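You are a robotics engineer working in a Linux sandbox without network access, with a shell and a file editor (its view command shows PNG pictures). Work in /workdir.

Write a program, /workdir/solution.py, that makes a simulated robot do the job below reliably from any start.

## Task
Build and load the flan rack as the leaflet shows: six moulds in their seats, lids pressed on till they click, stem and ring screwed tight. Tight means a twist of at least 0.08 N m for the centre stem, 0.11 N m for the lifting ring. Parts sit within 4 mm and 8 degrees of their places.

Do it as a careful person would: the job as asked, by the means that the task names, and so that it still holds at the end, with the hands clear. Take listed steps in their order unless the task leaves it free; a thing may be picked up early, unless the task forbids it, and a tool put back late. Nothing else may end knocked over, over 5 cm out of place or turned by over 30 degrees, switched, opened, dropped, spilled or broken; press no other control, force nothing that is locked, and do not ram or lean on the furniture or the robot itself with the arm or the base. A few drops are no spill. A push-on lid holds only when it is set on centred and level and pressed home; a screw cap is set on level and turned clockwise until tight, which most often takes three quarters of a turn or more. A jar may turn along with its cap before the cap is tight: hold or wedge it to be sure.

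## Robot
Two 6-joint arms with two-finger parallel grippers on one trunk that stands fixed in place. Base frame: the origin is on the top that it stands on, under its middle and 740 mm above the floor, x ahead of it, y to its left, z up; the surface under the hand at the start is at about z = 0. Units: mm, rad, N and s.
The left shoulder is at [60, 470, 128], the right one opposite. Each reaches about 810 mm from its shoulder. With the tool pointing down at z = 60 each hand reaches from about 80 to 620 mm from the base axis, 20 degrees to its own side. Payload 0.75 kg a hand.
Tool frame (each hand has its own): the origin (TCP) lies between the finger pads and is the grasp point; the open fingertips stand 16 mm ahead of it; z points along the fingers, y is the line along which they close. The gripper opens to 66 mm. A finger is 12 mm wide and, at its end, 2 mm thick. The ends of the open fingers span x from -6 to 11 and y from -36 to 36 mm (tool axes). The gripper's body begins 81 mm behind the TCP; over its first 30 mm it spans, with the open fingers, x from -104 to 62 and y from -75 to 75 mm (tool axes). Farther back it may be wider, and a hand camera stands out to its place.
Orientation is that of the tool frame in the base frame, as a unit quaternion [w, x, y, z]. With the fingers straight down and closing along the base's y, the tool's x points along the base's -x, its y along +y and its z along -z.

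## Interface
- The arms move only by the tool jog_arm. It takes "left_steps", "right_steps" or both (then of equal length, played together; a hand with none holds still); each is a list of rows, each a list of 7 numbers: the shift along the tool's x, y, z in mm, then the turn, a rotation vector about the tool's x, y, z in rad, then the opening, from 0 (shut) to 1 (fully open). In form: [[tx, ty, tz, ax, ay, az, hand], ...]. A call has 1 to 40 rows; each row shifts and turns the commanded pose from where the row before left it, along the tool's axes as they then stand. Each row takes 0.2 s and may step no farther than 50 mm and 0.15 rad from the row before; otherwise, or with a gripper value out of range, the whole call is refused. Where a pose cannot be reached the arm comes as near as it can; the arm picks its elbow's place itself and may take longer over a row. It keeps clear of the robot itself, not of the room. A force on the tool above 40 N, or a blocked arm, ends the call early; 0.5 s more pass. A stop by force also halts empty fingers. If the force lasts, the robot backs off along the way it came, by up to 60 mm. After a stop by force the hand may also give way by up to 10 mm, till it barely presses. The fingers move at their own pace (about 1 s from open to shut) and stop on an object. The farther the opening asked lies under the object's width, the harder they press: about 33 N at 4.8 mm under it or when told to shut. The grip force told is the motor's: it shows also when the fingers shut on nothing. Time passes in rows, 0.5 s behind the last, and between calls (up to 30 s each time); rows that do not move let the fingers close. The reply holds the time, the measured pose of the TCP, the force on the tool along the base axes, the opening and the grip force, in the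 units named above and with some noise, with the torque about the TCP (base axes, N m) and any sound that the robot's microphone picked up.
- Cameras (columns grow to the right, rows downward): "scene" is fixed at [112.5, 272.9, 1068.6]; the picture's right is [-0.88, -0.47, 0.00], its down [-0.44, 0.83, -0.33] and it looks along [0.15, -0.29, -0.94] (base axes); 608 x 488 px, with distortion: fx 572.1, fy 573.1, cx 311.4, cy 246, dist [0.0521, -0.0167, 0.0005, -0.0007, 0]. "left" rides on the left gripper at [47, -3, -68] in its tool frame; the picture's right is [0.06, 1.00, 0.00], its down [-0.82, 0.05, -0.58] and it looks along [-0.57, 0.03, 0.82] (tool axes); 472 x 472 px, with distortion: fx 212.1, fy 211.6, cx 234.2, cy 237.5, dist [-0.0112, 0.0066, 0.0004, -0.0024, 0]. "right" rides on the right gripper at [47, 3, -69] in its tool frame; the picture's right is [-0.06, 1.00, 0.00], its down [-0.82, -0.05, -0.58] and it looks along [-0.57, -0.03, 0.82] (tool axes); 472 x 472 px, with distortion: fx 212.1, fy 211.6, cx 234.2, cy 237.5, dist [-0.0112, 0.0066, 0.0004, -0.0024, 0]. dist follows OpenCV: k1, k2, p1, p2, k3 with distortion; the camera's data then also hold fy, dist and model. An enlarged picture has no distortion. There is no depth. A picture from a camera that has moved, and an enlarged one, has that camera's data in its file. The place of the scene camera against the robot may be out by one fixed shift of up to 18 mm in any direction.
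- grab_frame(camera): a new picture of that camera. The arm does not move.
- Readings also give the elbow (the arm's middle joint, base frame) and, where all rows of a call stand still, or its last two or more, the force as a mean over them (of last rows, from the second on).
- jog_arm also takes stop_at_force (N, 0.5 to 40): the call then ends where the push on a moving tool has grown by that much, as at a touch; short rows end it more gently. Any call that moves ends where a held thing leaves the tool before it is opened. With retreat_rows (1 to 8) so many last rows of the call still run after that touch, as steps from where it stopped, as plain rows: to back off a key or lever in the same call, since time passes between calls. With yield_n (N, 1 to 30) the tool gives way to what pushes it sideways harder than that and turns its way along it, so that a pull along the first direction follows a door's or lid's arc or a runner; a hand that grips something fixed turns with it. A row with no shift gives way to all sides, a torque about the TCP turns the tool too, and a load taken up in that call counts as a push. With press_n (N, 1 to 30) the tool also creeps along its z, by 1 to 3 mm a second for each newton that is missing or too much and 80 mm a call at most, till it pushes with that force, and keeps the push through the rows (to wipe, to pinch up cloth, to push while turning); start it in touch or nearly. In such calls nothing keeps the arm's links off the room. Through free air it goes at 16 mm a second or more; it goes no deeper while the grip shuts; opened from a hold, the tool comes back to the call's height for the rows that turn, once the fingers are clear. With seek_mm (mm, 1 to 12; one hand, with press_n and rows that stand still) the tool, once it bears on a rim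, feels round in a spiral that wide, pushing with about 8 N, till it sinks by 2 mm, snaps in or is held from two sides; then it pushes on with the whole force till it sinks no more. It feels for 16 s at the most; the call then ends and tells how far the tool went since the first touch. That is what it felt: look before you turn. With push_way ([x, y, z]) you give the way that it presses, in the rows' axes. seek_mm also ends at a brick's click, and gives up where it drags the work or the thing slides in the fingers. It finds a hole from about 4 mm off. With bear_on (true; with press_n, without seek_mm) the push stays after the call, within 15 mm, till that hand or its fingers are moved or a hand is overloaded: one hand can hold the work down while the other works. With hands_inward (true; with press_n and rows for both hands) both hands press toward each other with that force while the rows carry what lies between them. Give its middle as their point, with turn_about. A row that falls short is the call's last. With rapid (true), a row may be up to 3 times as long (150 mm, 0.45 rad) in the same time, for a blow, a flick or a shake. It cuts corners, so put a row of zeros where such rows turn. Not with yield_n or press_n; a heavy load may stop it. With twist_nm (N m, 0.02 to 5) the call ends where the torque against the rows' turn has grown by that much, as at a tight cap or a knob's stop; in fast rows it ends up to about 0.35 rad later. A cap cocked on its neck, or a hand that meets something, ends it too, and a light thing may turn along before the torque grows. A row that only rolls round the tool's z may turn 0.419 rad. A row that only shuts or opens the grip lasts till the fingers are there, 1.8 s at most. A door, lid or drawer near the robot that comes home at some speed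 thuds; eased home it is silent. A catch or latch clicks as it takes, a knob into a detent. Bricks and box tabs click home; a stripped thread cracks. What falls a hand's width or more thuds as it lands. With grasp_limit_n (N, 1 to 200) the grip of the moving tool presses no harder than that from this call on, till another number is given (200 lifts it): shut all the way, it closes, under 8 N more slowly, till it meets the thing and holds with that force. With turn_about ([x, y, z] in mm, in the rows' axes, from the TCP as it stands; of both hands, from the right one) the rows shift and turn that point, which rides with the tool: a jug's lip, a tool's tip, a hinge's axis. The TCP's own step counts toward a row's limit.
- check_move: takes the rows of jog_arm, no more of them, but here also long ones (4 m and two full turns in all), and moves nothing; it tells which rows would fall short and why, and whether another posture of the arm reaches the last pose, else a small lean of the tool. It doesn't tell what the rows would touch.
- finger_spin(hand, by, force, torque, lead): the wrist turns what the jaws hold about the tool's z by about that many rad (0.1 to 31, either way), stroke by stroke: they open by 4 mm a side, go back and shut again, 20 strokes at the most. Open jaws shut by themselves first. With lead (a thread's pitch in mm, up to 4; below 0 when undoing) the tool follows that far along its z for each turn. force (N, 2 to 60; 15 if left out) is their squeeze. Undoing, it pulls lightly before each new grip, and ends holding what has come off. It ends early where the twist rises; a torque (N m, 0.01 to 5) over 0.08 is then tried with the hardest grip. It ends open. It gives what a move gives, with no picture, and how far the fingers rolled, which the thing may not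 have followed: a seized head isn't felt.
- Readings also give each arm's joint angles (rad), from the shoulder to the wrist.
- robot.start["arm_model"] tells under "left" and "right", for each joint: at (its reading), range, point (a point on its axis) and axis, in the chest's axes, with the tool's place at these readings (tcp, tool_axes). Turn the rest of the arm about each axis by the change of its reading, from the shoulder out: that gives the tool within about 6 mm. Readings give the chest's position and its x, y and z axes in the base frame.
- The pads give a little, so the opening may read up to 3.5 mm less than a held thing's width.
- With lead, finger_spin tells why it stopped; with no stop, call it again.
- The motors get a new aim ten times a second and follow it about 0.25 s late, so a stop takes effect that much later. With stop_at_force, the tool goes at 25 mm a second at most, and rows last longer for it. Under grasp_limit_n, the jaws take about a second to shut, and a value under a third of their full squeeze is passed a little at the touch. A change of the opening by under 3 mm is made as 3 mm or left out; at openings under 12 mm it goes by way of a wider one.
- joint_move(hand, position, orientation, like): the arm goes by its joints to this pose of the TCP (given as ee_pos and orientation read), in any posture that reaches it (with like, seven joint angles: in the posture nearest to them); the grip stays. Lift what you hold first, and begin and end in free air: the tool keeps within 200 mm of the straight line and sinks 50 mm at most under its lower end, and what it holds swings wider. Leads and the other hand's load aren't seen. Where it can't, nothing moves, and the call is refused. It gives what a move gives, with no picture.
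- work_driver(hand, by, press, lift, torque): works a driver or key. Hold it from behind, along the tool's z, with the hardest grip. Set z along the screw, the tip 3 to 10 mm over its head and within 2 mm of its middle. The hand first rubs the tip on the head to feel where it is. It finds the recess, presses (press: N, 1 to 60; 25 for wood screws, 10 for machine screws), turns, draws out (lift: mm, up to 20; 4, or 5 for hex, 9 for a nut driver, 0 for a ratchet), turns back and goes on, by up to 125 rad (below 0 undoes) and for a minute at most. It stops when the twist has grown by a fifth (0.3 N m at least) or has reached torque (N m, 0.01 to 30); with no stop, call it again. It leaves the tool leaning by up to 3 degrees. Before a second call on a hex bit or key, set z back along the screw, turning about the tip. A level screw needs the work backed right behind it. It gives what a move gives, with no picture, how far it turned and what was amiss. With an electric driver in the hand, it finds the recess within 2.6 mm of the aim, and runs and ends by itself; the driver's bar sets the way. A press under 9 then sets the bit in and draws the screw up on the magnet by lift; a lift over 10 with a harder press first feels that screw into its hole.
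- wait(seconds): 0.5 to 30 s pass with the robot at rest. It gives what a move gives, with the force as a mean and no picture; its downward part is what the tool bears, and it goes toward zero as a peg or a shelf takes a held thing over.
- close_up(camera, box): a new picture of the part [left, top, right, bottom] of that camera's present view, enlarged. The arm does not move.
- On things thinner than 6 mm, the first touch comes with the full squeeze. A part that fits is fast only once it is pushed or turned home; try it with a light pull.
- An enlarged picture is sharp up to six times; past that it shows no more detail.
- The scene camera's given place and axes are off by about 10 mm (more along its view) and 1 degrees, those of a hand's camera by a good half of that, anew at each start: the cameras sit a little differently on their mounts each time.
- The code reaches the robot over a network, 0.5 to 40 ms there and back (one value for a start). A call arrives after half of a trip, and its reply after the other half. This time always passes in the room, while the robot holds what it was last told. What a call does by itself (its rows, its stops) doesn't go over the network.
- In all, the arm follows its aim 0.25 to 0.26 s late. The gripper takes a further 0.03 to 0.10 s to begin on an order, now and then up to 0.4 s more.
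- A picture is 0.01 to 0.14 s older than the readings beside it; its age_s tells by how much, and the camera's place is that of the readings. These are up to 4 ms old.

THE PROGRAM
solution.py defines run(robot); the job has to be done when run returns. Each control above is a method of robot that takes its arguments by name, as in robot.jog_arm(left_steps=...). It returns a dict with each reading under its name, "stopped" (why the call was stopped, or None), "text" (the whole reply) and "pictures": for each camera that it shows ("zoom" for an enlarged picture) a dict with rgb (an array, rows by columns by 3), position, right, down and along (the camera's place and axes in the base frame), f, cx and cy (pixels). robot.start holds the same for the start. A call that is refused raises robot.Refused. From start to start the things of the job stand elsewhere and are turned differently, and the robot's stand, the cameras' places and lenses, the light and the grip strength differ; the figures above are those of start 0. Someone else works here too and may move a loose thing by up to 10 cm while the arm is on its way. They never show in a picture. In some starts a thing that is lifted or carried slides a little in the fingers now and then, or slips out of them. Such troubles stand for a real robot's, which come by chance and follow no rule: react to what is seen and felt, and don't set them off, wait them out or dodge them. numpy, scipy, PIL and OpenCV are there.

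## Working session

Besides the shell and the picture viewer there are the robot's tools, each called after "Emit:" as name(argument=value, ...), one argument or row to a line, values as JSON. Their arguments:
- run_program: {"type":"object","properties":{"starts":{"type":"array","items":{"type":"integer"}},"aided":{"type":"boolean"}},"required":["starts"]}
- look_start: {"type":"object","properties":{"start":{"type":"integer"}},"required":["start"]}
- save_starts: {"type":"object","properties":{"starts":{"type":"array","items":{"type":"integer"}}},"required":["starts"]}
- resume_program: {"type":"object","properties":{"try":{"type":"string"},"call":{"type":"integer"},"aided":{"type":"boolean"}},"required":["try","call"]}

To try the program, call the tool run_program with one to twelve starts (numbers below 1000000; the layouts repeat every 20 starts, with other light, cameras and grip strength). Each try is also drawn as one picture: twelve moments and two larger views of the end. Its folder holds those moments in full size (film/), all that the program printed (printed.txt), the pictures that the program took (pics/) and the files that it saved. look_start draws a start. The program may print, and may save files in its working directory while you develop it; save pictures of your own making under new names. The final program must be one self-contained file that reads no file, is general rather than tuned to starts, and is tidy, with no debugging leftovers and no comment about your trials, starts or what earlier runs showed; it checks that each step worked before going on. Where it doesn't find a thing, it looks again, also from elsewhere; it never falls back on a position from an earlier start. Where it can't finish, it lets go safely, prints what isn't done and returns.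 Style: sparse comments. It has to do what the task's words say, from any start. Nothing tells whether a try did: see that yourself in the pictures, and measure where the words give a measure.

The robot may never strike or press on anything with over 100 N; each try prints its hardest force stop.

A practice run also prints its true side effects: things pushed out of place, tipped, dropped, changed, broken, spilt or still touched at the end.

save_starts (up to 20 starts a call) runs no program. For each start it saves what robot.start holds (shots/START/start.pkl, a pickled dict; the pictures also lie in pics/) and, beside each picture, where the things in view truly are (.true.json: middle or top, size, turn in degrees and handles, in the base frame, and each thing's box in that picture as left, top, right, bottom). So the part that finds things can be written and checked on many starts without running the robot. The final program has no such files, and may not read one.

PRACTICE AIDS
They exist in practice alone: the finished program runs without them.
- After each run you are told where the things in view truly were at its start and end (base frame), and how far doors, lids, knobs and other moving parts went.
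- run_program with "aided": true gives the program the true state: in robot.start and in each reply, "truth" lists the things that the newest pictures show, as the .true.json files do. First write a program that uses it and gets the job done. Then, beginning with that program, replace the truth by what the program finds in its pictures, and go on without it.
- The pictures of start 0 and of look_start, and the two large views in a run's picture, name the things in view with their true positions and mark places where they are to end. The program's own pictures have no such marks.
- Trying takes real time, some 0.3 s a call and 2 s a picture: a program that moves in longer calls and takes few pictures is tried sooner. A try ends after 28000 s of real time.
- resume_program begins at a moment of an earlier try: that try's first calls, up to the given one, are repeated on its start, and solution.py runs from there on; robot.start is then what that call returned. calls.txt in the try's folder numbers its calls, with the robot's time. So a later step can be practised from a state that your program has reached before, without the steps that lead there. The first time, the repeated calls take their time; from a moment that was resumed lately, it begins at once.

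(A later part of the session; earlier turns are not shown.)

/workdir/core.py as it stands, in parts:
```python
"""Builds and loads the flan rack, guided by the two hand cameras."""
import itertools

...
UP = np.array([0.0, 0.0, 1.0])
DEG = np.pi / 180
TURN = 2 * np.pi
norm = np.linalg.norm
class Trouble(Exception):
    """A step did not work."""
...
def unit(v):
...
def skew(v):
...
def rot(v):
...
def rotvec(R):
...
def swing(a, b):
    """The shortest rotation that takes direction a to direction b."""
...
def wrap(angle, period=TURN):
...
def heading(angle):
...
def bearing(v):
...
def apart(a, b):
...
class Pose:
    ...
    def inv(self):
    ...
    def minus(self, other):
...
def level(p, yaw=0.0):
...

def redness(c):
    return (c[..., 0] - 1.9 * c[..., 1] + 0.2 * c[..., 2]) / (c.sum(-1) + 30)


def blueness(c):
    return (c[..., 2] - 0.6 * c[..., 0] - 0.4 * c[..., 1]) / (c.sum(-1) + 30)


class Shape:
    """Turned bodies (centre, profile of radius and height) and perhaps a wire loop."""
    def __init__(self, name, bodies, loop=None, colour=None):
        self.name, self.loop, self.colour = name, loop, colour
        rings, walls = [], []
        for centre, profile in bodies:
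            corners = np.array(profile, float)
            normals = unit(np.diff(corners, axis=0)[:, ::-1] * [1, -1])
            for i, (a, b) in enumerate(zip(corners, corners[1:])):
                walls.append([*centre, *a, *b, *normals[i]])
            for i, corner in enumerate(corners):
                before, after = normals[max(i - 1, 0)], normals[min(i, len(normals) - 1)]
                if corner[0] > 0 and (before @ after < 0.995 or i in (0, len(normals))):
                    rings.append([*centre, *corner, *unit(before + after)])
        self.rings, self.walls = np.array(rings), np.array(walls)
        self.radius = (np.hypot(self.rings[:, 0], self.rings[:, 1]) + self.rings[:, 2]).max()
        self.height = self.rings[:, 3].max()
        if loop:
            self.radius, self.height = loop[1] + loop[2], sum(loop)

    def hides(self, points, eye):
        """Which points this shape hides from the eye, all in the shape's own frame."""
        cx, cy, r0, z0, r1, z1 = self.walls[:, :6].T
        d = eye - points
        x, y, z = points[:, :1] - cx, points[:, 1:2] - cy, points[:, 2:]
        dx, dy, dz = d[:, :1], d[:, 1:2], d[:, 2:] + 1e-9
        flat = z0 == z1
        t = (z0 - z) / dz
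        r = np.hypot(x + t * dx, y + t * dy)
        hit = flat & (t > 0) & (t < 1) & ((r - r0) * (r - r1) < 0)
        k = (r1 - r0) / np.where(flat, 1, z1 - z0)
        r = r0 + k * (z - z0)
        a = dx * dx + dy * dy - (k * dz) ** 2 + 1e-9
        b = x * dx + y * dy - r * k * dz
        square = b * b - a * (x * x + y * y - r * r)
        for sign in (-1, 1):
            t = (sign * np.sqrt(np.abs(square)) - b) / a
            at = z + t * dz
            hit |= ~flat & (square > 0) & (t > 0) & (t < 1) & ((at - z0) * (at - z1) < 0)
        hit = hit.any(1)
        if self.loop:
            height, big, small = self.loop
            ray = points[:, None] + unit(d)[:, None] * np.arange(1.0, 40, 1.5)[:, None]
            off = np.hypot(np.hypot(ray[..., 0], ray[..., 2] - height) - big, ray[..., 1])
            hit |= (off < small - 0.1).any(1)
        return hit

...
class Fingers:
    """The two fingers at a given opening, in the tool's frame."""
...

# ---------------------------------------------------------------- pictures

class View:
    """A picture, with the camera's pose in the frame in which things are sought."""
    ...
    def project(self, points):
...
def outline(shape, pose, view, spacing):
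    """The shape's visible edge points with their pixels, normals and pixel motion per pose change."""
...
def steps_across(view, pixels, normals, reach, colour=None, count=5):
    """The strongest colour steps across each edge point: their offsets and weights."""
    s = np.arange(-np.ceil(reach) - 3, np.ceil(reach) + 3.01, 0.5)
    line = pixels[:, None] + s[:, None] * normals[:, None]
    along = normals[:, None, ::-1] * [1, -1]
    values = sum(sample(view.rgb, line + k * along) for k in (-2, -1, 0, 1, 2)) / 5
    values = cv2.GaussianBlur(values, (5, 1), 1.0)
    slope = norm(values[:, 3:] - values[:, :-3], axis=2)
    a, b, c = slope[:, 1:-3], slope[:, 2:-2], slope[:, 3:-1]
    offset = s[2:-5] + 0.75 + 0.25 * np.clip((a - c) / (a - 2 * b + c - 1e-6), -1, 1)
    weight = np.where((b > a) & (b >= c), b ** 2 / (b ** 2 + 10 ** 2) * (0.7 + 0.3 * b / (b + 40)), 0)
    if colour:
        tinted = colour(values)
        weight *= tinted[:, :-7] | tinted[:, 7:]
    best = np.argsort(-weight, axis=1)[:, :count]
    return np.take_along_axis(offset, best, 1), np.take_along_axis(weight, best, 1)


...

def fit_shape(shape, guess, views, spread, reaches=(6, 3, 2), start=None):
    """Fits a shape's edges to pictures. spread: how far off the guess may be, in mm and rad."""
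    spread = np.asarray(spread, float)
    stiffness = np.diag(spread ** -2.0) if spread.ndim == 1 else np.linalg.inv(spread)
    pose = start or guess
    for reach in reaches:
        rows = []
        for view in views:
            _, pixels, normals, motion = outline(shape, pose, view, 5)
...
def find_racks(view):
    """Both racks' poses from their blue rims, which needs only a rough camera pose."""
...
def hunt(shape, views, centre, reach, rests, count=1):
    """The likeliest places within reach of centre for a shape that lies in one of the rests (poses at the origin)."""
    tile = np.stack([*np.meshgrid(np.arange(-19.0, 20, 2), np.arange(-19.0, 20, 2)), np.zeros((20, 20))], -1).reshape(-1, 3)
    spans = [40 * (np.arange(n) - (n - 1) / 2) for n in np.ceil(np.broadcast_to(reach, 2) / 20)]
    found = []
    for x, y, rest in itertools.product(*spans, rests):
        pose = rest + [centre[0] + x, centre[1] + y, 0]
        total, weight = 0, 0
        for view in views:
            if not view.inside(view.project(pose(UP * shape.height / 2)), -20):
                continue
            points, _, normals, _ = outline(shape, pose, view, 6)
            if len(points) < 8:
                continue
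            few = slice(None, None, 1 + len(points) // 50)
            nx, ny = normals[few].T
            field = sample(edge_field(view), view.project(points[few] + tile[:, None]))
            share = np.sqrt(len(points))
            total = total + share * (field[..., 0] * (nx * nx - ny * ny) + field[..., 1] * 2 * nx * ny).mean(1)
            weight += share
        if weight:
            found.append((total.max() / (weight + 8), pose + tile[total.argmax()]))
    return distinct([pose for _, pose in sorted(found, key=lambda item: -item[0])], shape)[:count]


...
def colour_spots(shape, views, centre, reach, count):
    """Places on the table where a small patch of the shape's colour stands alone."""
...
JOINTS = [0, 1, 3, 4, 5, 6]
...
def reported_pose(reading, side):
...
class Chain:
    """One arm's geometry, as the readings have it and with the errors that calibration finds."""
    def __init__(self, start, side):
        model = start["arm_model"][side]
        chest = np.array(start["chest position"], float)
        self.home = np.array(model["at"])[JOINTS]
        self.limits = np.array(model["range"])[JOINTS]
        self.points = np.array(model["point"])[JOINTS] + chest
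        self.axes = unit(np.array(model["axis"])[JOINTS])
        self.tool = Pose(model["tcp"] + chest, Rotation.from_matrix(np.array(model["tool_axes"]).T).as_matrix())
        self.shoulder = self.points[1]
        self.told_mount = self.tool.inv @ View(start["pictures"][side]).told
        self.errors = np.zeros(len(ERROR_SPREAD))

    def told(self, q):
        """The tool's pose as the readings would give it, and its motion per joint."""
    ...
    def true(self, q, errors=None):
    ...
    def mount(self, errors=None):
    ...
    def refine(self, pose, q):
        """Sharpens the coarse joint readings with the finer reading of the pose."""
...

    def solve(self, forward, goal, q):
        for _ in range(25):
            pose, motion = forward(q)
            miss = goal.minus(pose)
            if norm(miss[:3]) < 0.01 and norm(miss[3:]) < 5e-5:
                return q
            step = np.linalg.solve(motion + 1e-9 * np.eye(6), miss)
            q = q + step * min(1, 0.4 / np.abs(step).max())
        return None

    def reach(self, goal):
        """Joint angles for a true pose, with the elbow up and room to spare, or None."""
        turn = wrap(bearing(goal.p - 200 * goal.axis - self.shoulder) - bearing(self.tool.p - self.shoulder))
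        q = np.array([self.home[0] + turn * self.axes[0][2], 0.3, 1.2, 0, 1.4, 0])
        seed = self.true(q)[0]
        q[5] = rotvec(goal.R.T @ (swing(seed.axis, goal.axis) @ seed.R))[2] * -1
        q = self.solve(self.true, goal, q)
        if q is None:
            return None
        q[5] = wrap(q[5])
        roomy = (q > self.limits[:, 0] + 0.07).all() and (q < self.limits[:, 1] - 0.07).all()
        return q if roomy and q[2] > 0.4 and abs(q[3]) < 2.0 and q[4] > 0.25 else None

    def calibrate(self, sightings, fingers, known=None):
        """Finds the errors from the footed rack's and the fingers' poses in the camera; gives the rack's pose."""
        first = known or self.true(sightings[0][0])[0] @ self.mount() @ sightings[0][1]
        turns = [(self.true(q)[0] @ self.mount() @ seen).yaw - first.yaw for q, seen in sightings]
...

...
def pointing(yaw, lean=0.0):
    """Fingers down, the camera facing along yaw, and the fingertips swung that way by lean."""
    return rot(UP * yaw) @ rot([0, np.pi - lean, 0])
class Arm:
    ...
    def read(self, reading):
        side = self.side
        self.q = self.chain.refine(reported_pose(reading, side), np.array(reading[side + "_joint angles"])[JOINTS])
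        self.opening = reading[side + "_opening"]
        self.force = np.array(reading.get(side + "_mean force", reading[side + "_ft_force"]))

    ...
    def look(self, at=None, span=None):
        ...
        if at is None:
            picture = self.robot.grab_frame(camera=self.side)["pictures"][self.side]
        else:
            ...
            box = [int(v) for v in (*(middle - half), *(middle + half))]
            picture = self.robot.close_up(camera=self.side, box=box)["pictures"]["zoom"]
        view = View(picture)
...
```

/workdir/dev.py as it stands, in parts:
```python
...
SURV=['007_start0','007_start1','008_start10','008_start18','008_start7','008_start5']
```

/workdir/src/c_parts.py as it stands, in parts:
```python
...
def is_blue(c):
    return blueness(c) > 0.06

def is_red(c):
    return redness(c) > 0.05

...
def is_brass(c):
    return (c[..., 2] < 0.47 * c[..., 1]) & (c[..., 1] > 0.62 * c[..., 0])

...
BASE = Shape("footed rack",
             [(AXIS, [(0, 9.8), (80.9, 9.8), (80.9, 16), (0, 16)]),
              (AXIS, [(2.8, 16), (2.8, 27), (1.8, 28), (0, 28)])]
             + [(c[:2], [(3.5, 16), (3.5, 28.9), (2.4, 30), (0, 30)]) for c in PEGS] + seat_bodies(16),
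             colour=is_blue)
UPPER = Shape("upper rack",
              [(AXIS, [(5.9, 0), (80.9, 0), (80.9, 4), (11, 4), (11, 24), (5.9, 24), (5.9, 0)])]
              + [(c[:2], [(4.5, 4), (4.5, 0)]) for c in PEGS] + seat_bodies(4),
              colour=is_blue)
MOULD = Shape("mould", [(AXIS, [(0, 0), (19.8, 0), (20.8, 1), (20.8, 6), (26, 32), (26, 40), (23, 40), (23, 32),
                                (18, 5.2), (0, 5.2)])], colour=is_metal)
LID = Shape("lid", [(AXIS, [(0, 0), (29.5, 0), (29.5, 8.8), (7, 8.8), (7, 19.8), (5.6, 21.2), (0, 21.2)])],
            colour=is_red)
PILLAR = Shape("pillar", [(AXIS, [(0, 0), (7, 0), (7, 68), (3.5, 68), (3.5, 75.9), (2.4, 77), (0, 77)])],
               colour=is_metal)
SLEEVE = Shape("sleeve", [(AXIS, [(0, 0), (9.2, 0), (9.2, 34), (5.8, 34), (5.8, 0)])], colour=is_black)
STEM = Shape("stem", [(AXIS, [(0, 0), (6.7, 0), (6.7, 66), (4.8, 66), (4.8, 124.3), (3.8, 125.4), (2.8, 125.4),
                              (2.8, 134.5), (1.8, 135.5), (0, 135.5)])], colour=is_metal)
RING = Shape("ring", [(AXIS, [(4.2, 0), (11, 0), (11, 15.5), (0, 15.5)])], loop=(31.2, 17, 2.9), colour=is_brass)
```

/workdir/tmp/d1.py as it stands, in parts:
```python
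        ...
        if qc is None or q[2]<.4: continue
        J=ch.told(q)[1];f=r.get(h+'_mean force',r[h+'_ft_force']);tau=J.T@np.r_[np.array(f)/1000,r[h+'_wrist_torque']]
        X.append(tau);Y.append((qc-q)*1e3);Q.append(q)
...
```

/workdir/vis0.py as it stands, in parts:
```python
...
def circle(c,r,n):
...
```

View /workdir/tmp/m1.png

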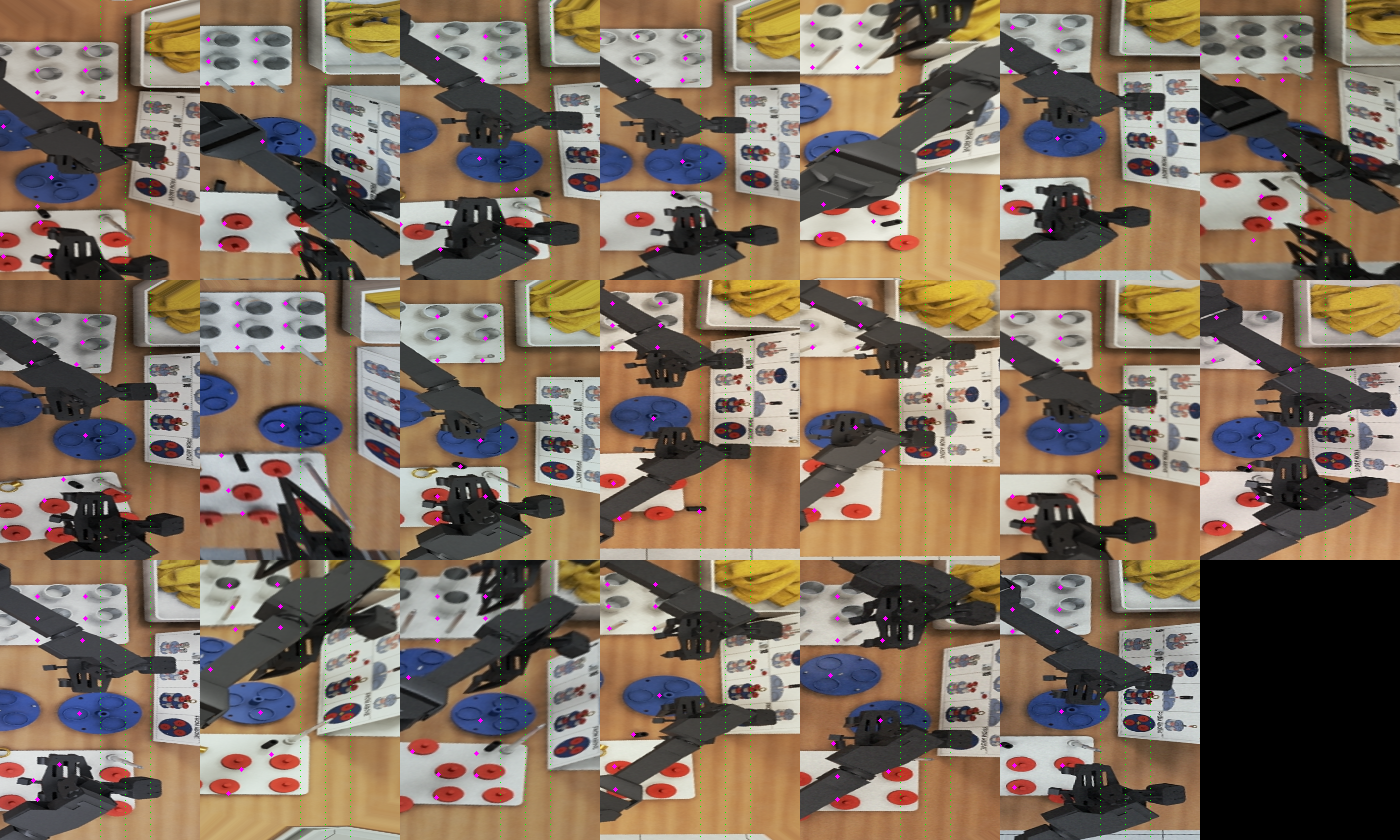

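```bash
cd /workdir; python3 - <<'E'
import re
def sub(f,a,b,n=1):
    s=open(f).read();assert a in s,(f,a);open(f,'w').write(s.replace(a,b,n))
sub('src/b_shape.py','''def redness(c):
    return (c[..., 0] - 1.9 * c[..., 1] + 0.2 * c[..., 2]) / (c.sum(-1) + 30)


def blueness(c):
    return (c[..., 2] - 0.6 * c[..., 0] - 0.4 * c[..., 1]) / (c.sum(-1) + 30)


''','')
sub('src/c_parts.py','return blueness(c) > 0.06','return c[..., 2] - 0.6 * c[..., 0] - 0.4 * c[..., 1] > 0.06 * (c.sum(-1) + 30)')
sub('src/c_parts.py','return redness(c) > 0.05','return c[..., 0] - c[..., 1] > np.maximum(35, 3 * (c[..., 1] - c[..., 2]))')
sub('src/c_parts.py','c[..., 2] < 0.47 * c[..., 1]','c[..., 2] < 0.5 * c[..., 1]')
sub('src/d_see.py','weight *= tinted[:, :-7] | tinted[:, 7:]','weight *= np.where(tinted[:, :-7] | tinted[:, 7:], 1, 0.2)')
sub('src/b_shape.py','''        if loop:
            self.radius, self.height = loop[1] + loop[2], sum(loop)
''','''        cloud = [r * heading(a) + [cx, cy, z]
                 for cx, cy, r0, z0, r1, z1, _, _ in walls
                 for r, z in np.linspace((r0, z0), (r1, z1), 2 + int(np.hypot(r1 - r0, z1 - z0) / 9))[1:]
                 for a in np.linspace(0, TURN, 6 + int(r * 0.7), endpoint=False)]
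        if loop:
            self.radius, self.height = loop[1] + loop[2], sum(loop)
            cloud += [self.radius * heading(a)[[0, 2, 1]] + loop[0] * UP for a in np.linspace(0, TURN, 16)]
        self.cloud = np.unique(np.round(cloud, 1), axis=0)
''')
sub('src/f_chain.py','''        self.told_mount = self.tool.inv @ View(start["pictures"][side]).told
''','''        self.lens = View(start["pictures"][side])
        self.told_mount = self.tool.inv @ self.lens.told
''')
sub('src/d_see.py','''def fit_shape(''','''def doubt(pose, frame, spread):
    """The covariance of a pose that may slide along and turn about the axes of a frame."""
    lever = np.block([[frame.R, -skew(pose.p - frame.p) @ frame.R], [np.zeros((3, 3)), frame.R]])
    return lever * np.square(spread) @ lever.T


def fit_shape(''')
open('src/e_find.py','a').write('''

def lying(shape, count):
    """The shape on its side, turned all round, with its middle over the origin."""
    girth = shape.rings[:, 2].max()
    turns = [rot(UP * yaw) @ rot([np.pi / 2, 0, 0]) for yaw in np.arange(count) * TURN / count]
    return [Pose((girth + 5) * UP - R[:, 2] * shape.height / 2, R) for R in turns]


def detect(shape, views, centre, reach, count, fallen=False):
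    """Fits of the shape in a region, the best first."""
    standing = [Pose(), Pose(8 * UP)]
    if shape in (BASE, UPPER):
        guesses = [fits[shape].pose for fits in map(find_racks, views) if shape in fits]
    elif shape in (RING, SLEEVE):
        guesses = [pose for spot in colour_spots(shape, views, centre, reach, 3)
                   for pose in hunt(shape, views, spot, 20, lying(shape, 24) + standing, 3)]
    else:
        guesses = hunt(shape, views, centre, reach, standing, count + 3)
        if fallen:
            others = [Pose((shape.height + 4) * UP, rot([np.pi, 0, 0]))] if shape in (LID, MOULD) else []
            guesses += hunt(shape, views, centre, reach, others + lying(shape, 24) * (shape is not LID), count + 3)
    fits = []
    for guess in guesses:
        tip = 0.03 if guess.tilt < 0.01 and shape in (PILLAR, STEM, SLEEVE) else 0.15
        spread = doubt(guess, Pose(guess(UP * shape.height / 2)), [3, 3, 3, tip, tip, 0.15])
        fits.append(fit_shape(shape, guess, views, spread, (7, 4, 2)))
    kept = []
    for fit in sorted(fits, key=lambda fit: -fit.score * fit.count / (fit.count + 15)):
        if fit.score > 0.24 and all(apart(shape.middle(fit.pose), shape.middle(other.pose)) > 1.6 * shape.radius
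                                    for other in kept):
            kept.append(fit)
    return kept[:count]
''')
sub('src/b_shape.py','''    def hides(self, points, eye):
        """Which''','''    def middle(self, pose):
        return pose(UP * self.height / 2)

    def hides(self, points, eye):
        """Which''')
sub('src/e_find.py','guess, Pose(guess(UP * shape.height / 2))','guess, Pose(shape.middle(guess))')
sub('src/e_find.py','view.project(pose(UP * shape.height / 2))','view.project(shape.middle(pose))')
E
cat > src/g_arm.py <<'E'


# ---------------------------------------------------------------- one arm

FULL_OPENING = 66.0
PLAY = np.array([10, 24, 16, 10, 10, 12]) / 1000  # the farthest that a free joint trails its aim


def pointing(yaw, lean=0.0):
    """Fingers down, the camera facing along yaw, and the fingertips swung that way by lean."""
    return rot(UP * yaw) @ rot([0, np.pi - lean, 0])


class Arm:
    def __init__(self, robot, side):
        self.robot, self.side = robot, side
        self.chain = Chain(robot.start, side)
        self.read(robot.start)
        self.aim = self.q.copy()
        self.trail = np.zeros(6)
        self.grip = FULL_OPENING
        self.held = None

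    def read(self, reading):
        side = self.side
        self.q = self.chain.refine(reported_pose(reading, side), np.array(reading[side + "_joint angles"])[JOINTS])
        self.opening = reading[side + "_opening"]

    @property
    def pose(self):
        return self.chain.true(self.q)[0]

    def eye(self, pose):
        """The view, without a new picture, that the camera would have from a pose of the tool."""
        view = copy.copy(self.chain.lens)
        view.pose, view.blockers = pose @ self.chain.mount(), [(Fingers(self.opening), pose)]
        return view

    def look(self, points=None):
        """A picture; if points are given, an enlarged one that holds them."""
        if points is None:
            return self.take(self.robot.grab_frame(camera=self.side)["pictures"][self.side])
        view = self.eye(self.pose)
        pixels = view.project(points).clip(0, view.size - 1)
        half = np.clip(np.ptp(pixels, axis=0).max() / 2 + 14, 45, view.size.min() / 2 - 1)
        middle = np.clip((pixels.min(0) + pixels.max(0)) / 2, half, view.size - 1 - half)
        return self.zoom([*(middle - half), *(middle + half)])

    def zoom(self, box):
        return self.take(self.robot.close_up(camera=self.side, box=[int(v) for v in box])["pictures"]["zoom"])

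    def take(self, picture):
        view = View(picture)
        self.q = self.chain.refine(view.told @ self.chain.told_mount.inv, self.q)
        view.pose, view.blockers = self.pose @ self.chain.mount(), [(Fingers(self.opening), self.pose)]
        return view

    def viewpoint(self, target, yaw, lean, distance, off=12 * DEG):
        """The tool pose from which the target shows that far off the fingers' direction."""
        R = pointing(yaw, lean)
        return Pose(target - R @ (self.chain.mount().p + distance * np.array([-np.sin(off), 0, np.cos(off)])), R)

    def jog(self, steps, **options):
        grip = float(np.clip(self.grip / FULL_OPENING, 0, 1))
        reply = self.robot.jog_arm(**{self.side + "_steps": [[*map(float, step), grip] for step in steps]}, **options)
        self.read(reply)
        if reply["stopped"] or "press_n" in options:
            self.aim = self.q.copy()
        return reply

    def follow(self, aims, **options):
        """Plays joint aims as rows, none of them longer than a row may be."""
        steps, last = [], self.aim
        for aim in aims:
            step = self.chain.told(aim)[0].minus(self.chain.told(last)[0])
            count = int(max(norm(step[:3]) / 46, norm(step[3:]) / 0.135, np.abs(aim - last).max() / 0.25)) + 1
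            poses = [self.chain.told(q)[0] for q in np.linspace(last, aim, count + 1)]
            steps += [(a.inv @ b).minus(Pose()) for a, b in zip(poses, poses[1:])]
            last = aim
        self.aim = last
        for first in range(0, len(steps), 40):
            reply = self.jog(steps[first:first + 40], **options)
            if reply["stopped"]:
                break
        return reply

    def line(self, a, b, speed):
        """Joint angles along a straight way of the tool from a to b, eased at both ends, or None."""
        start, end = self.chain.true(a)[0], self.chain.true(b)[0]
        bend = rotvec(swing(start.axis, end.axis))
        roll = abs(b[5] - a[5] - (b[0] - a[0]))
        count = int(max(norm(end.p - start.p) / speed, np.hypot(norm(bend), roll) / 0.125)) + 2
        ease = np.minimum(np.minimum(np.arange(count), np.arange(count)[::-1]) + 1, 2)
        q, way = a, []
        for s in np.cumsum(ease)[:-1] / ease.sum():
            now = self.chain.true(q)[0]
            goal = Pose(start.p + s * (end.p - start.p), swing(now.axis, rot(s * bend) @ start.axis) @ now.R)
            q = self.chain.solve(goal, q)
            if q is None:
                return None
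            q = np.r_[q[:5], a[5] + s * (b[5] - a[5])]
            way.append(q)
        return way + [b]

    def plan(self, goals, speed=35):
        way = [self.q]
        for goal in goals:
            q = self.chain.reach(goal)
            line = None if q is None else self.line(way[-1], q, speed)
            if line is None:
                return None
            way += line
        return way[1:]

    def move(self, way):
        if way is None:
            raise Trouble(f"the {self.side} arm can't get there")
        reply = self.follow(way + way[-1:])
        if reply["stopped"]:
            raise Trouble(f"the {self.side} arm was stopped: {reply['stopped']}")
        self.aim = self.q + np.clip(self.aim - self.q, -PLAY, PLAY)

    def go(self, *goals, speed=35):
        self.move(self.plan(goals, speed))

    def lower(self, goal, along=UP, rise=15, swerve=6, learn=True):
        """Comes down onto a pose in the same manner each time, so that friction leaves the same trail to allow for."""
        side = swerve * np.cross(UP, heading(bearing(goal.p - self.chain.shoulder)))
        shifts = [rise * along + side] * 2 + [(rise - 4) * along + side / 2]
        shifts += [height * along for height in [*np.arange(rise - 8, 5, -4), 5, 3, 1.5, 0, 0] if height <= rise - 8]
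        q, aims = self.chain.reach(goal, margin=0), []
        for shift in shifts:
            q = None if q is None else self.chain.solve(goal + shift, q)
            if q is None:
                raise Trouble(f"the {self.side} arm can't get there")
            aims.append(q + self.trail)
        self.follow(aims)
        if learn:
            self.trail = np.clip(self.aim - self.q, -1.5 * PLAY, 1.5 * PLAY)

    def shift(self, move, speed=4, **options):
        """Shifts the aim in a straight line."""
        start, q, aims = self.chain.true(self.aim)[0], self.aim, []
        for s in np.linspace(0, 1, int(norm(move) / speed) + 2)[1:]:
            q = self.chain.solve(start + s * move, q)
            if q is None:
                break
            aims.append(q)
        return self.follow(aims or [self.aim], **options)

    def relax(self):
        """Takes most of the push off the joints."""
        self.follow([self.q + 0.2 * (self.aim - self.q)])

    def set_grip(self, width, **options):
        self.grip = width
        return self.jog([np.zeros(6)], **options)
E
python3 - <<'E'
def sub(f,a,b,n=1):
    s=open(f).read();assert a in s,(f,a);open(f,'w').write(s.replace(a,b,n))
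f='/workdir/src/f_chain.py'
sub(f,'''    def solve(self, forward, goal, q):
        for _ in range(25):
            pose, motion = forward(q)''','''    def solve(self, goal, q):
        for _ in range(16):
            pose, motion = self.true(q)''')
sub(f,'''    def reach(self, goal):
        """Joint angles for a true pose, with the elbow up and room to spare, or None."""
''','''    def reach(self, goal, margin=1):
        """Joint angles for a true pose, with the elbow up and room to spare, or None."""
        if norm(goal.p - 200 * goal.axis - self.shoulder) > 630:
            return None
''')
sub(f,"q = self.solve(self.true, goal, q)","q = self.solve(goal, q)")
sub(f,'''        roomy = (q > self.limits[:, 0] + 0.07).all() and (q < self.limits[:, 1] - 0.07).all()
        return q if roomy and q[2] > 0.4 and abs(q[3]) < 2.0 and q[4] > 0.25 else None''','''        spare = np.r_[q - self.limits[:, 0], self.limits[:, 1] - q, q[2] - 0.3, 1.9 - abs(q[3]), q[4] - 0.15]
        return q if spare.min() > 0.02 + 0.1 * margin else None''')
sub('/workdir/src/a_base.py','import itertools','import copy\nimport itertools')
E
cat > src/h_cell.py <<'E'


# ---------------------------------------------------------------- the table

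class Thing:
    """A part, placed relative to what carries it: the table (None), another thing or an arm."""

    def __init__(self, shape, pose):
        self.shape, self.carrier, self.local = shape, None, pose

    @property
    def pose(self):
        return self.carrier.pose @ self.local if self.carrier else self.local

    @pose.setter
    def pose(self, pose):
        self.local = self.carrier.pose.inv @ pose if self.carrier else pose

    @property
    def cloud(self):
        return self.pose(self.shape.cloud)

    def hand_to(self, carrier):
        pose = self.pose
        self.carrier = carrier
        self.pose = pose


def block(xs, ys, zs):
    return np.array(list(itertools.product(xs, ys, zs)), float)


def solid(points):
    hull = ConvexHull(points)
    return points[hull.vertices], np.unique(hull.equations.round(2), axis=0)


def post(x, y, radius, height):
    return [radius * heading(a) + [x, y, z] for a in np.linspace(0, TURN, 16) for z in np.arange(height, 0, -15)]


HAND = [solid(block((-24, 32), (-75, 75), (-110, -76))), solid(block((-40, 32), (-30, 30), (-240, -87))),
        solid(block((20, 63), (-12, 12), (-96, -70))),
        solid(np.array([(x, y, z) for x, z in ((-113, -99), (-98, -96), (-38, -116), (-38, -137), (-85, -142),
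                                                 (-117, -120)) for y in (-25, 25)], float))]
FIXTURES = np.array(post(0, 0, 25, 400) + post(0, 0, 55, 40) + post(60, 470, 115, 25) + post(60, -470, 115, 25)
                    + post(60, 470, 75, 150) + post(60, -470, 75, 150))
TRAY_TOP = 8.0


class Table:
    """What stands where, and how a hand gets about without touching it."""

    def __init__(self):
        self.things = []
        self.fixtures = FIXTURES

    def fence(self):
        """Keeps the hands off the leaflet and the bin, which stand just behind the parts."""
        back = max(thing.cloud[:, 0].max() for thing in self.things if thing.pose.p[1] > -230) + 14
        leaflet = [(back + 0.33 * z, y, z) for z in range(0, 300, 15) for y in range(-235, 236, 15)]
        bin_wall = [(back + x, y, z) for x, z in ((0, 35), (0, 65), (30, 75)) for y in range(250, 600, 15)]
        self.fixtures = np.vstack([FIXTURES, leaflet, bin_wall])

    def loose(self, shape):
        return [thing for thing in self.things if thing.shape is shape and not thing.carrier]

    def gauge(self, arm, opening=None, ignore=(), floor=TRAY_TOP, load=True):
        """A function that tells how much room the hand and its load would have at a pose."""
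        cloud = np.vstack([self.fixtures] + [thing.cloud for thing in self.things
                                             if thing is not arm.held and thing not in ignore])
        solids = HAND + [solid(side) for side in Fingers(arm.opening if opening is None else opening).sides]
        if arm.held and load:
            solids = solids + [solid(arm.held.local(arm.held.shape.cloud))]
        corners = np.vstack([points for points, _ in solids])
        boxes = [(points.min(0) - 30, points.max(0) + 30, faces) for points, faces in solids]

        def room(pose):
            local = pose.inv(cloud[np.abs(cloud - pose.p).max(1) < 260])
            gap = min(30, pose(corners)[:, 2].min() - floor)
            for low, high, faces in boxes:
                near = local[((local > low) & (local < high)).all(1)]
                if len(near):
                    gap = min(gap, (near @ faces[:, :3].T + faces[:, 3]).max(1).min())
            return gap

        return room

    def travel(self, arm, goal):
        """Goes to a pose by the lowest and straightest way that has room."""
        room, start = self.gauge(arm), arm.pose
        ends = [(start.p, room(start)), (goal.p, room(goal))]
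        aside = np.cross(UP, heading(bearing(goal.p - start.p)))
        low = max(start.p[2], goal.p[2])
        routes = [[goal]]
        for height, detour in sorted(itertools.product((0, 25, 50, 80, 110, 150), (0, -70, 70, -140, 140)),
                                     key=lambda option: option[0] + abs(option[1])):
            route = [pose + (low + height - pose.p[2]) * UP for pose in (start, goal)]
            if detour:
                half = rot(rotvec(goal.R @ start.R.T) / 2) @ start.R
                route.insert(1, Pose((route[0].p + route[1].p) / 2 + detour * aside, half))
            route = [pose for pose in route if min(norm(pose.p - start.p), norm(pose.p - goal.p)) > 1]
            routes.append([within_reach(arm, pose) for pose in route] + [goal])
        best, spare = None, -12
        for route in routes:
            way = arm.plan(route)
            if way is None:
                continue
            least = 0
            for a, b in zip([arm.q] + way, way):
                for pose in (arm.chain.true(q)[0] for q in np.linspace(a, b, 4)[1:]):
                    need = min(18, *(gap - 1.5 + 0.25 * norm(pose.p - p) for p, gap in ends))
                    least = min(least, room(pose) - need)
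                if least <= spare:
                    break
            if least > spare:
                best, spare = way, least
            if spare == 0:
                break
        arm.move(best)

    def shade(self, view, *but):
        """The same view, knowing what the other things hide."""
        view = copy.copy(view)
        view.blockers = view.blockers + [(thing.shape, thing.pose) for thing in self.things if thing not in but and any(
            thing.cloud[:, 2].max() > other.pose.p[2] + 6 and apart(thing.pose.p, other.pose.p) < 150 for other in but)]
        return view


def within_reach(arm, pose):
    """The pose, leaned away from the shoulder as far as it takes to reach it."""
    axis = np.cross(heading(bearing(pose.p - arm.chain.shoulder)), UP)
    for lean in np.arange(0, 45, 4) * DEG:
        leaned = Pose(pose.p, rot(axis * lean) @ pose.R)
        if arm.chain.reach(leaned) is not None:
            return leaned
    return pose


def effort(arm, *poses):
    """A cost for working at these poses: turning the wrist far, or a stretched or twisted arm."""
    angles = [arm.chain.reach(pose) for pose in poses]
    if any(q is None for q in angles):
        return np.inf
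    q = angles[0]
    return 1.2 * abs(q[5] - arm.q[5]) + 12 * max(abs(q[5]) - 2.4, 0) + 20 * max(0.7 - q[2], 0) + 2 * abs(q[3])
E
cat > src/i_hands.py <<'E'


# ---------------------------------------------------------------- picking and placing

PAD = np.array([2.5, 0, 10])  # where the fingers bear on a part
# For each part: the height at which the pads take it, its width there, and the opening to come with.
GRIPS = {BASE: (23.5, 5.6, 24), UPPER: (15.5, 22, 42), MOULD: (34, 52, 66), LID: (15.5, 14, 36),
         PILLAR: (57, 14, 36), STEM: (59, 13.4, 34), SLEEVE: (24, 18.4, 38), RING: (8, 22, 44)}
YAWS = np.arange(0, 360, 15) * DEG


class Worker(Table):
    def refit(self, thing, views, spread, least=0.25, reaches=(10, 5, 3, 2)):
        """Updates a standing thing from pictures; False if it isn't there."""
        pose = thing.pose
        views = [self.shade(view, thing) for view in views]
        fit = fit_shape(thing.shape, pose, views, doubt(pose, Pose(thing.shape.middle(pose)), spread), reaches)
        if fit.score > least and fit.count > 25:
            thing.pose = fit.pose
        return fit.score > least and fit.count > 25

    def refit_held(self, arm, view):
        """Updates how the held part sits in the fingers; False if it has gone."""
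        thing, fits = arm.held, []
        view = self.shade(view, thing)
        for spread, reaches in (([1, 0.3, 1, 0.01, 0.025, 0.02], (6, 3, 2)), ([4, 0.5, 5, 0.02, 0.15, 0.05], (24, 12, 6, 3, 2))):
            spread = doubt(thing.pose, arm.pose @ Pose(PAD), spread)
            fits.append(fit_shape(thing.shape, thing.pose, [view], spread, reaches))
        fit = fits[1] if fits[1].score > fits[0].score + 0.04 else fits[0]
        if fit.score > 0.2:
            thing.pose = fit.pose
        return fit.score > 0.2

    def holds(self, arm):
        return abs(arm.opening - GRIPS[arm.held.shape][1] + 1.5) < 4

    def grasp_pose(self, thing, yaw, lean, pad=PAD):
        R = pointing(0, lean)
        return thing.pose @ level(UP * GRIPS[thing.shape][0], yaw) @ Pose(-R @ pad, R)

    def pick(self, arm, thing, leans=(0, 10, 20, 30), pad=PAD, yaws=YAWS):
        """Takes a thing, after a close look at it, and lifts it a little."""
        opening = GRIPS[thing.shape][2]
        room = self.gauge(arm, opening, ignore=[thing], floor=-30)

        def cost(option):
            pose = self.grasp_pose(thing, *option, pad)
            gap = min(room(pose), room(pose + 20 * UP), room(pose + 45 * UP))
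            return effort(arm, pose, pose + 45 * UP) + 30 * abs(option[1]) + 0.1 * (18 - min(gap, 18)) ** 2

        option = min(itertools.product(yaws, np.array(leans) * DEG), key=cost)
        arm.grip = opening
        self.travel(arm, self.grasp_pose(thing, *option, pad) + 45 * UP)
        tip = 0.02 if thing.shape in (PILLAR, STEM, BASE) else 0.08
        for height, slack in ((22, 5), (0, 2)):
            if not self.refit(thing, [arm.look(thing.cloud)], [slack, slack, 2, tip, tip, 0.05], reaches=(4 * slack, 8, 4, 2)):
                raise Trouble(f"the {thing.shape.name} is not where it was")
            goal = self.grasp_pose(thing, *option, pad)
            arm.lower(goal + height * UP, rise=22, swerve=3)
        for _ in range(3):
            miss = goal.inv(arm.pose(pad)) - pad
            if (np.abs(miss) < [1.2, 1.5, 2]).all():
                break
            arm.lower(goal, swerve=3)
        arm.relax()
        arm.set_grip(0)
        arm.held = thing
        thing.hand_to(arm)
        if not self.holds(arm):
            raise Trouble(f"the fingers missed the {thing.shape.name}")
        # The fingers centre the part and square it to their faces.
        centre = thing.local(UP * GRIPS[thing.shape][0]) * [1, 0, 1]
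        R = swing(thing.local.axis, unit(thing.local.axis * [1, 0, 1])) @ thing.local.R
        thing.local = Pose(centre - R[:, 2] * GRIPS[thing.shape][0], R)
        arm.shift(38 * UP, speed=8)
        self.check_held(arm)

    def check_held(self, arm, view=None):
        if not self.holds(arm) or not self.refit_held(arm, view or arm.look(arm.held.cloud)):
            raise Trouble(f"the {arm.held.shape.name} left the fingers")

    def release(self, arm, carrier):
        thing = arm.held
        arm.relax()
        thing.hand_to(carrier)
        arm.held = None
        arm.set_grip(GRIPS[thing.shape][2])
E
cat > src/j_job.py <<'E'


# ---------------------------------------------------------------- the job

CALIBRATION_VIEWS = ((0, -10, 0, 270), (-70, -10, 15, 230), (-70, -10, -15, 260), (0, 15, 0, 220), (0, -10, 20, 240),
                     (70, -10, 15, 260), (70, -10, -15, 230), (0, -25, 0, 220), (0, -10, -20, 240), (0, 0, 0, 190))
# Places of the tool (x, y, lean) from which each arm's side of the table is searched.
SURVEY = {"left": ((240, 170, 0), (380, 210, 8), (380, 420, 8), (230, 400, 0)),
          "right": ((110, -190, 0), (250, -170, 0), (350, -130, 22), (370, -360, 22), (240, -390, 0))}
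STOCK = {"left": {MOULD: 6, PILLAR: 3}, "right": {UPPER: 1, LID: 6, STEM: 1, SLEEVE: 1, RING: 1}}


class Job(Worker):
    def __init__(self, robot):
        super().__init__()
        self.robot = robot
        self.left, self.right = Arm(robot, "left"), Arm(robot, "right")
        self.base = None

    def other(self, arm):
        return self.right if arm is self.left else self.left

    def park(self, arm):
        spot = Pose([240, np.sign(arm.chain.shoulder[1]) * 340, 215], pointing(0))
        if norm(arm.pose.p - spot.p) > 30:
            self.travel(arm, spot)

    def use(self, arm):
        self.park(self.other(arm))
        return arm

    def sight_base(self, arm):
        for x, y in ((240, 90), (330, 60), (220, -30), (150, 60), (330, 190)):
            arm.go(within_reach(arm, Pose([x, y * np.sign(arm.chain.shoulder[1]), 230], pointing(0))))
            fit = find_racks(arm.look()).get(BASE)
            if fit:
                return fit.pose.p * [1, 1, 0]
        raise Trouble("the footed rack is not to be seen")

    def calibrate(self, arm):
        """Looks at the footed rack from all sides to learn how far the arm's readings are off."""
        centre = self.base.pose.p if self.base else self.sight_base(arm)
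        for _ in range(4):
            arm.chain.errors[:] = 0
            out, sightings, views = bearing(centre - arm.chain.shoulder), [], []
            for yaw, lean, side, distance in CALIBRATION_VIEWS:
                for tilt in np.arange(0, 55, 5) * DEG:
                    turn = Pose(centre, rot(np.cross(heading(out), UP) * tilt) @ rot(heading(out) * side * DEG))
                    goal = turn @ arm.viewpoint(0 * UP, out + yaw * DEG, lean * DEG, distance)
                    goal.p[2] = max(goal.p[2], 190)
                    if arm.chain.reach(goal) is not None:
                        arm.go(goal)
                        views.append(arm.look())
                        fit = find_racks(views[-1]).get(BASE)
                        if fit:
                            sightings.append((arm.q, views[-1].pose.inv @ fit.pose))
                        break
            if len(sightings) >= 8:
                for view in views:
                    view.pose, view.blockers = arm.chain.told_mount, []
                fingers = fit_shape(Fingers(arm.opening), Pose(), views[::2], [5, 5, 5, 0.01, 0.01, 0.015], (24, 12, 6, 3, 2))
                fingers = arm.chain.told_mount.inv @ fingers.pose
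                rack, fitting = arm.chain.calibrate(sightings, fingers)
                if self.base and apart(rack.p, self.base.pose.p) < 35:
                    rack, fitting = arm.chain.calibrate(sightings, fingers, self.base.pose)
                if fitting.sum() >= 8 and fitting[-2:].any():
                    self.base = Thing(BASE, rack)
                    self.things = [self.base]
                    return
            centre = self.sight_base(arm)
        raise Trouble(f"the {arm.side} arm's camera and readings don't agree")

    def survey(self, arm):
        """Finds all loose parts on this arm's side anew."""
        arm.grip, views = FULL_OPENING, []
        for x, y, lean in SURVEY[arm.side]:
            self.travel(arm, within_reach(arm, Pose([x, y, 215], pointing(0, lean * DEG))))
            views += [arm.zoom(box) for box in ((0, 0, 256, 256), (215, 0, 471, 256))]
        centre = (300, np.sign(arm.chain.shoulder[1]) * 290)
        for shape, count in STOCK[arm.side].items():
            self.things = [thing for thing in self.things if thing.shape is not shape or thing.carrier]
            count -= sum(thing.shape is shape for thing in self.things)
            if count:
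                self.things += [Thing(shape, fit.pose) for fit in detect(shape, views, centre, (280, 260), count)]

    def prepare(self):
        for arm in (self.left, self.right):
            self.calibrate(self.use(arm))
            self.survey(arm)
            if arm is self.left:
                found = self.things[1:]
        self.things += found
        self.fence()

    def centre_base(self):
        """Carries the footed rack to where both arms reach all over it."""
        base = self.base
        arm = self.use(min((self.left, self.right), key=lambda arm: apart(arm.chain.shoulder, base.pose.p)))
        cloud = np.vstack([thing.cloud for thing in self.things if thing is not base])

        def cost(spot):
            gap = norm(cloud[:, :2] - spot[:2], axis=1).min() - BASE.radius
            return apart(spot, (215, 0)) + abs(spot[1]) + 4 * max(45 - gap, 0)

        spot = min((np.array([x, y, 0.0]) for x in range(175, 270, 10) for y in range(-40, 41, 10)), key=cost)
        self.pick(arm, base, leans=(0, 10, 20))
        goal = level(spot, base.pose.yaw - wrap(base.pose.yaw - np.pi / 3, TURN / 3)) @ base.local.inv
        self.travel(arm, goal + 32 * UP)
        arm.lower(goal + 6 * UP, rise=25)
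        arm.lower(goal + -2 * UP, learn=False)
        self.release(arm, None)
        arm.shift(60 * UP, speed=15)
        self.refit(base, [arm.look()], [3, 3, 2, 0.01, 0.01, 0.05])
E
cat > harness.py <<'E'
import sys; sys.path.insert(0,'/workdir')
import core, pickle, time, traceback, os, copy
from core import *
np.set_printoptions(precision=1,suppress=True,linewidth=200,floatmode='fixed')
LOG=open('log.txt','w',buffering=1);N=[0];T=[0]
def log(*a): print(f'{N[0]:4d}',*a,file=LOG)
class Spy:
    def __init__(s,r): s._r=r;s.start=r.start;s.Refused=r.Refused
    def __getattr__(s,n):
        f=getattr(s._r,n)
        def g(**k):
            N[0]+=1;r=f(**k)
            if 't' in r:T[0]=r['t']
            if n not in('grab_frame','close_up'):
                h=k.get('hand') or ('left' if 'left_steps' in k else 'right')
                extra=[l for l in r['text'].split('\n') if not l.startswith(('t:','left_','right_','chest','left joints','right joints'))]
                o={a:b for a,b in k.items() if not a.endswith('_steps')}
                if extra or o or r['stopped']: log('  >',n,o,r.get(h+'_ee_pos'),r.get(h+'_ft_force'),r.get(h+'_wrist_torque'),r.get(h+'_opening'),' | '.join(extra)[:400])
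            return r
        return g
def ps(p): return f'{p.p} t{p.tilt/DEG:.1f} y{p.yaw/DEG:.0f}'
LAST=[]
_fit=core.fit_shape
def fit_spy(shape,guess,views,*a,**k):
    f=_fit(shape,guess,views,*a,**k);LAST.append((shape,f,views));del LAST[:-4];return f
core.fit_shape=fit_spy
os.makedirs('ov',exist_ok=True)
def draw(thing,view,tag):
    im=view.rgb.astype(np.uint8).copy()
    for q in outline(thing.shape,thing.pose,view,5)[1]: cv2.circle(im,(int(round(q[0]*8)),int(round(q[1]*8))),6,(0,255,0),-1,shift=3)
    cv2.putText(im,f'{N[0]} {tag} {thing.shape.name}',(5,20),0,.6,(255,0,255),2);cv2.imwrite(f'ov/{N[0]:04d}_{tag}_{thing.shape.name.split()[0]}.jpg',im[...,::-1])
def hook(cls,name,after=None,before=None):
    f=getattr(cls,name)
    def g(s,*a,**k):
        c=before(s,*a,**k) if before else None
        r=f(s,*a,**k)
        if after: after(s,r,c,*a,**k)
        return r
    setattr(cls,name,g)
def a_refit(s,r,c,thing,views,*a,**k):
    f=LAST[-1][1];d=f.pose.minus(c);log('refit',thing.shape.name,r,f'{f.score:.2f}/{f.count}',ps(f.pose),'moved',d[:3],d[3:]/DEG);draw(thing,LAST[-1][2][0],'fit')
hook(Worker,'refit',a_refit,lambda s,t,*a,**k:t.pose)
def a_held(s,r,c,arm,*a,**k):
    t=arm.held;d=t.local.minus(c);log('held',t.shape.name,r,[f'{l[1].score:.2f}/{l[1].count}' for l in LAST[-2:]],'pad',t.local(UP*GRIPS[t.shape][0]),'axis',t.local.axis[:2]/DEG,'moved',d[:3],'open',arm.opening);draw(t,LAST[-1][2][0],'held')
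hook(Worker,'refit_held',a_held,lambda s,arm,*a,**k:arm.held.local)
def a_lower(s,r,c,goal,*a,**k):
    d=s.pose.minus(goal);log('lower',s.side,goal.p,'miss',d[:3],d[3:]/DEG)
hook(Arm,'lower',a_lower)
hook(Table,'travel',lambda s,r,c,arm,goal,*a,**k:log('travel',arm.side,ps(goal),'miss',arm.pose.p-goal.p,f'room {s.gauge(arm)(arm.pose):.0f} t={T[0]:.0f}'))
hook(Job,'survey',lambda s,r,c,arm,*a,**k:log('survey',arm.side,*[f'\n      {t.shape.name} {ps(t.pose)}' for t in s.things if t.shape in STOCK[arm.side] and not t.carrier]))
hook(Chain,'calibrate',lambda s,r,c,*a,**k:log('calib',r[0].p,r[1].sum(),len(r[1]),s.errors*np.r_[[57.3]*9,[1]*6,[57.3]*3]))
SH={k:v for k,v in vars(core).items() if isinstance(v,Shape)}
class P(pickle.Pickler):
    def persistent_id(s,o):
        if isinstance(o,Spy):return 'robot'
        if isinstance(o,Shape):return [k for k,v in SH.items() if v is o][0]
class U(pickle.Unpickler):
    def persistent_load(s,k): return s.robot if k=='robot' else SH[k]
def save(job,name):
    job.left.jog([np.zeros(6)])
    with open(f'ck_{name}.pkl','wb') as f:P(f).dump((N[0],job))
    log('CHECKPOINT',name,f't={T[0]:.0f}')
def load(robot,path):
    u=U(open('/workdir/runs/'+path,'rb'));u.robot=Spy(robot);N[0],job=u.load();return job
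def guarded(f):
    def run(robot):
        try:f(robot)
        except Exception:
            e=traceback.format_exc();log(e);print(e[-400:])
    return run
E
cat > solution.py <<'E'
import sys; sys.path.insert(0,'/workdir')
from harness import *
@guarded
def run(robot):
    job=Job(Spy(robot));job.prepare();save(job,'prepared')
    job.centre_base();save(job,'centred')
E
./build.sh; python3 -c "import core; print({k.name:len(k.cloud) for k in core.GRIPS})"
cat > tmp/s1.py <<'E'
from dev import *
import time
for f in SURV:
    S,V,T=survey(f)
    for h in STOCK:
      for sh,n in STOCK[h].items():
        Z=[v for i,v in enumerate(V[h]) if i%3]
        t=time.time();H=detect(sh,Z,(300,290 if h=='left' else -290),(280,260),n+2);t=time.time()-t;s=''
        for F in H:
            d=min([apart(sh.middle(F.pose),u['p']) for u in T if sh.name.split()[0] in u['name']]+[999])
            s+=f' {F.score:.2f}{"*" if d<9 else ""}({F.pose.p[2]:.0f},{F.pose.tilt/DEG:.0f})'
        print(f[4:],sh.name,f'{t:.1f}s',s)
E
python3 -m tmp.s1
```

```text
{'footed rack': 1022, 'upper rack': 1054, 'mould': 322, 'lid': 177, 'pillar': 114, 'stem': 199, 'sleeve': 119, 'ring': 64}
start0 mould 2.4s  0.53*(8,0) 0.51*(8,0) 0.51*(8,0) 0.49*(8,1) 0.47*(8,1) 0.47*(8,0) 0.33(9,6) 0.35(8,1)
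start0 pillar 1.5s  0.58*(8,0) 0.55*(7,0) 0.37(3,2) 0.29(-1,2) 0.26(-1,2)
start0 upper rack 1.4s  0.43*(8,0)
start0 lid 1.9s  0.55(1,1) 0.54(1,4) 0.49*(5,2) 0.47*(5,3) 0.45*(6,2) 0.41*(3,6)
start0 stem 1.3s 
start0 sleeve 0.5s  0.43*(10,1)
start0 ring 0.3s  0.32(21,102)
start1 mould 2.1s  0.50*(8,0) 0.48*(9,1) 0.47(9,1) 0.43*(7,1) 0.41*(8,1) 0.41*(8,1) 0.44(10,3) 0.30(9,12)
start1 pillar 1.3s  0.59*(9,0) 0.57*(9,0) 0.54*(10,0) 0.38(-1,1) 0.28(-3,3)
start1 upper rack 1.0s  0.54*(10,5)
start1 lid 1.8s  0.58(5,2) 0.53(3,5) 0.50*(6,1) 0.51(4,1) 0.48*(8,3) 0.33(-0,5)
start1 stem 1.3s 
start1 sleeve 0.6s  0.48*(8,89) 0.31(12,85)
start1 ring 0.2s  0.35(14,88)
start10 mould 2.1s  0.51*(10,1) 0.48*(9,0) 0.48*(9,1) 0.47*(9,1) 0.47*(10,0) 0.46*(9,0) 0.47(8,2)
start10 pillar 1.3s  0.55*(9,0) 0.55*(9,0) 0.50*(8,1) 0.27(-0,1) 0.29(-1,0)
start10 upper rack 0.6s  0.65*(7,0)
start10 lid 1.8s  0.62*(3,0) 0.50(5,3) 0.44*(4,3) 0.37*(8,9) 0.35(-0,3) 0.34*(8,1)
start10 stem 1.3s  0.47(9,1) 0.34(9,1)
start10 sleeve 0.5s  0.67*(12,87) 0.26(14,91)
start10 ring 0.3s  0.40(22,102)
start18 mould 2.2s  0.41(12,0) 0.39*(9,1) 0.38*(9,4) 0.35*(8,1) 0.34*(8,2) 0.33*(11,1)
start18 pillar 1.4s  0.51*(5,0) 0.48*(10,0) 0.43*(6,0) 0.30(-1,0) 0.25(8,1)
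start18 upper rack 0.8s  0.60*(9,0)
start18 lid 1.8s  0.65(5,1) 0.64*(4,1) 0.48*(9,1) 0.47*(7,1) 0.45*(8,4) 0.43*(4,10)
start18 stem 1.2s  0.60(5,1) 0.28(0,2)
start18 sleeve 0.5s  0.47*(15,84) 0.29(16,95)
start18 ring 0.3s  0.46(23,103)
start7 mould 2.1s  0.45*(11,0) 0.40*(10,1) 0.37*(10,1) 0.37*(10,1) 0.37*(9,0) 0.35*(9,1)
start7 pillar 1.3s  0.58*(7,0) 0.49*(9,1) 0.46*(8,1) 0.30(-1,3)
start7 upper rack 0.8s  0.47*(9,1)
start7 lid 1.8s  0.54(3,2) 0.53*(1,5) 0.49*(6,5) 0.49(10,6) 0.42*(7,6) 0.42*(1,4)
start7 stem 1.2s  0.59(8,0) 0.28(-1,0)
start7 sleeve 0.4s  0.58*(7,0) 0.26(15,94) 0.29(13,86)
start7 ring 0.3s  0.39(21,102)
start5 mould 2.0s  0.45*(8,0) 0.44*(8,1) 0.44*(8,2) 0.49(6,4) 0.43*(9,1) 0.41*(9,1) 0.40*(8,0)
start5 pillar 1.2s  0.47*(8,0) 0.47*(7,0) 0.46*(6,0) 0.45(7,2) 0.26(0,1)
start5 upper rack 0.5s  0.60*(7,0)
start5 lid 1.7s  0.57*(-1,4) 0.52(-2,12) 0.44*(6,2) 0.43(3,3) 0.37*(6,5) 0.37*(6,6)
start5 stem 1.2s  0.46(12,0) 0.39(8,0)
start5 sleeve 0.5s  0.40*(6,0) 0.26(17,94) 0.24(16,96)
start5 ring 0.2s  0.25(19,96)
```

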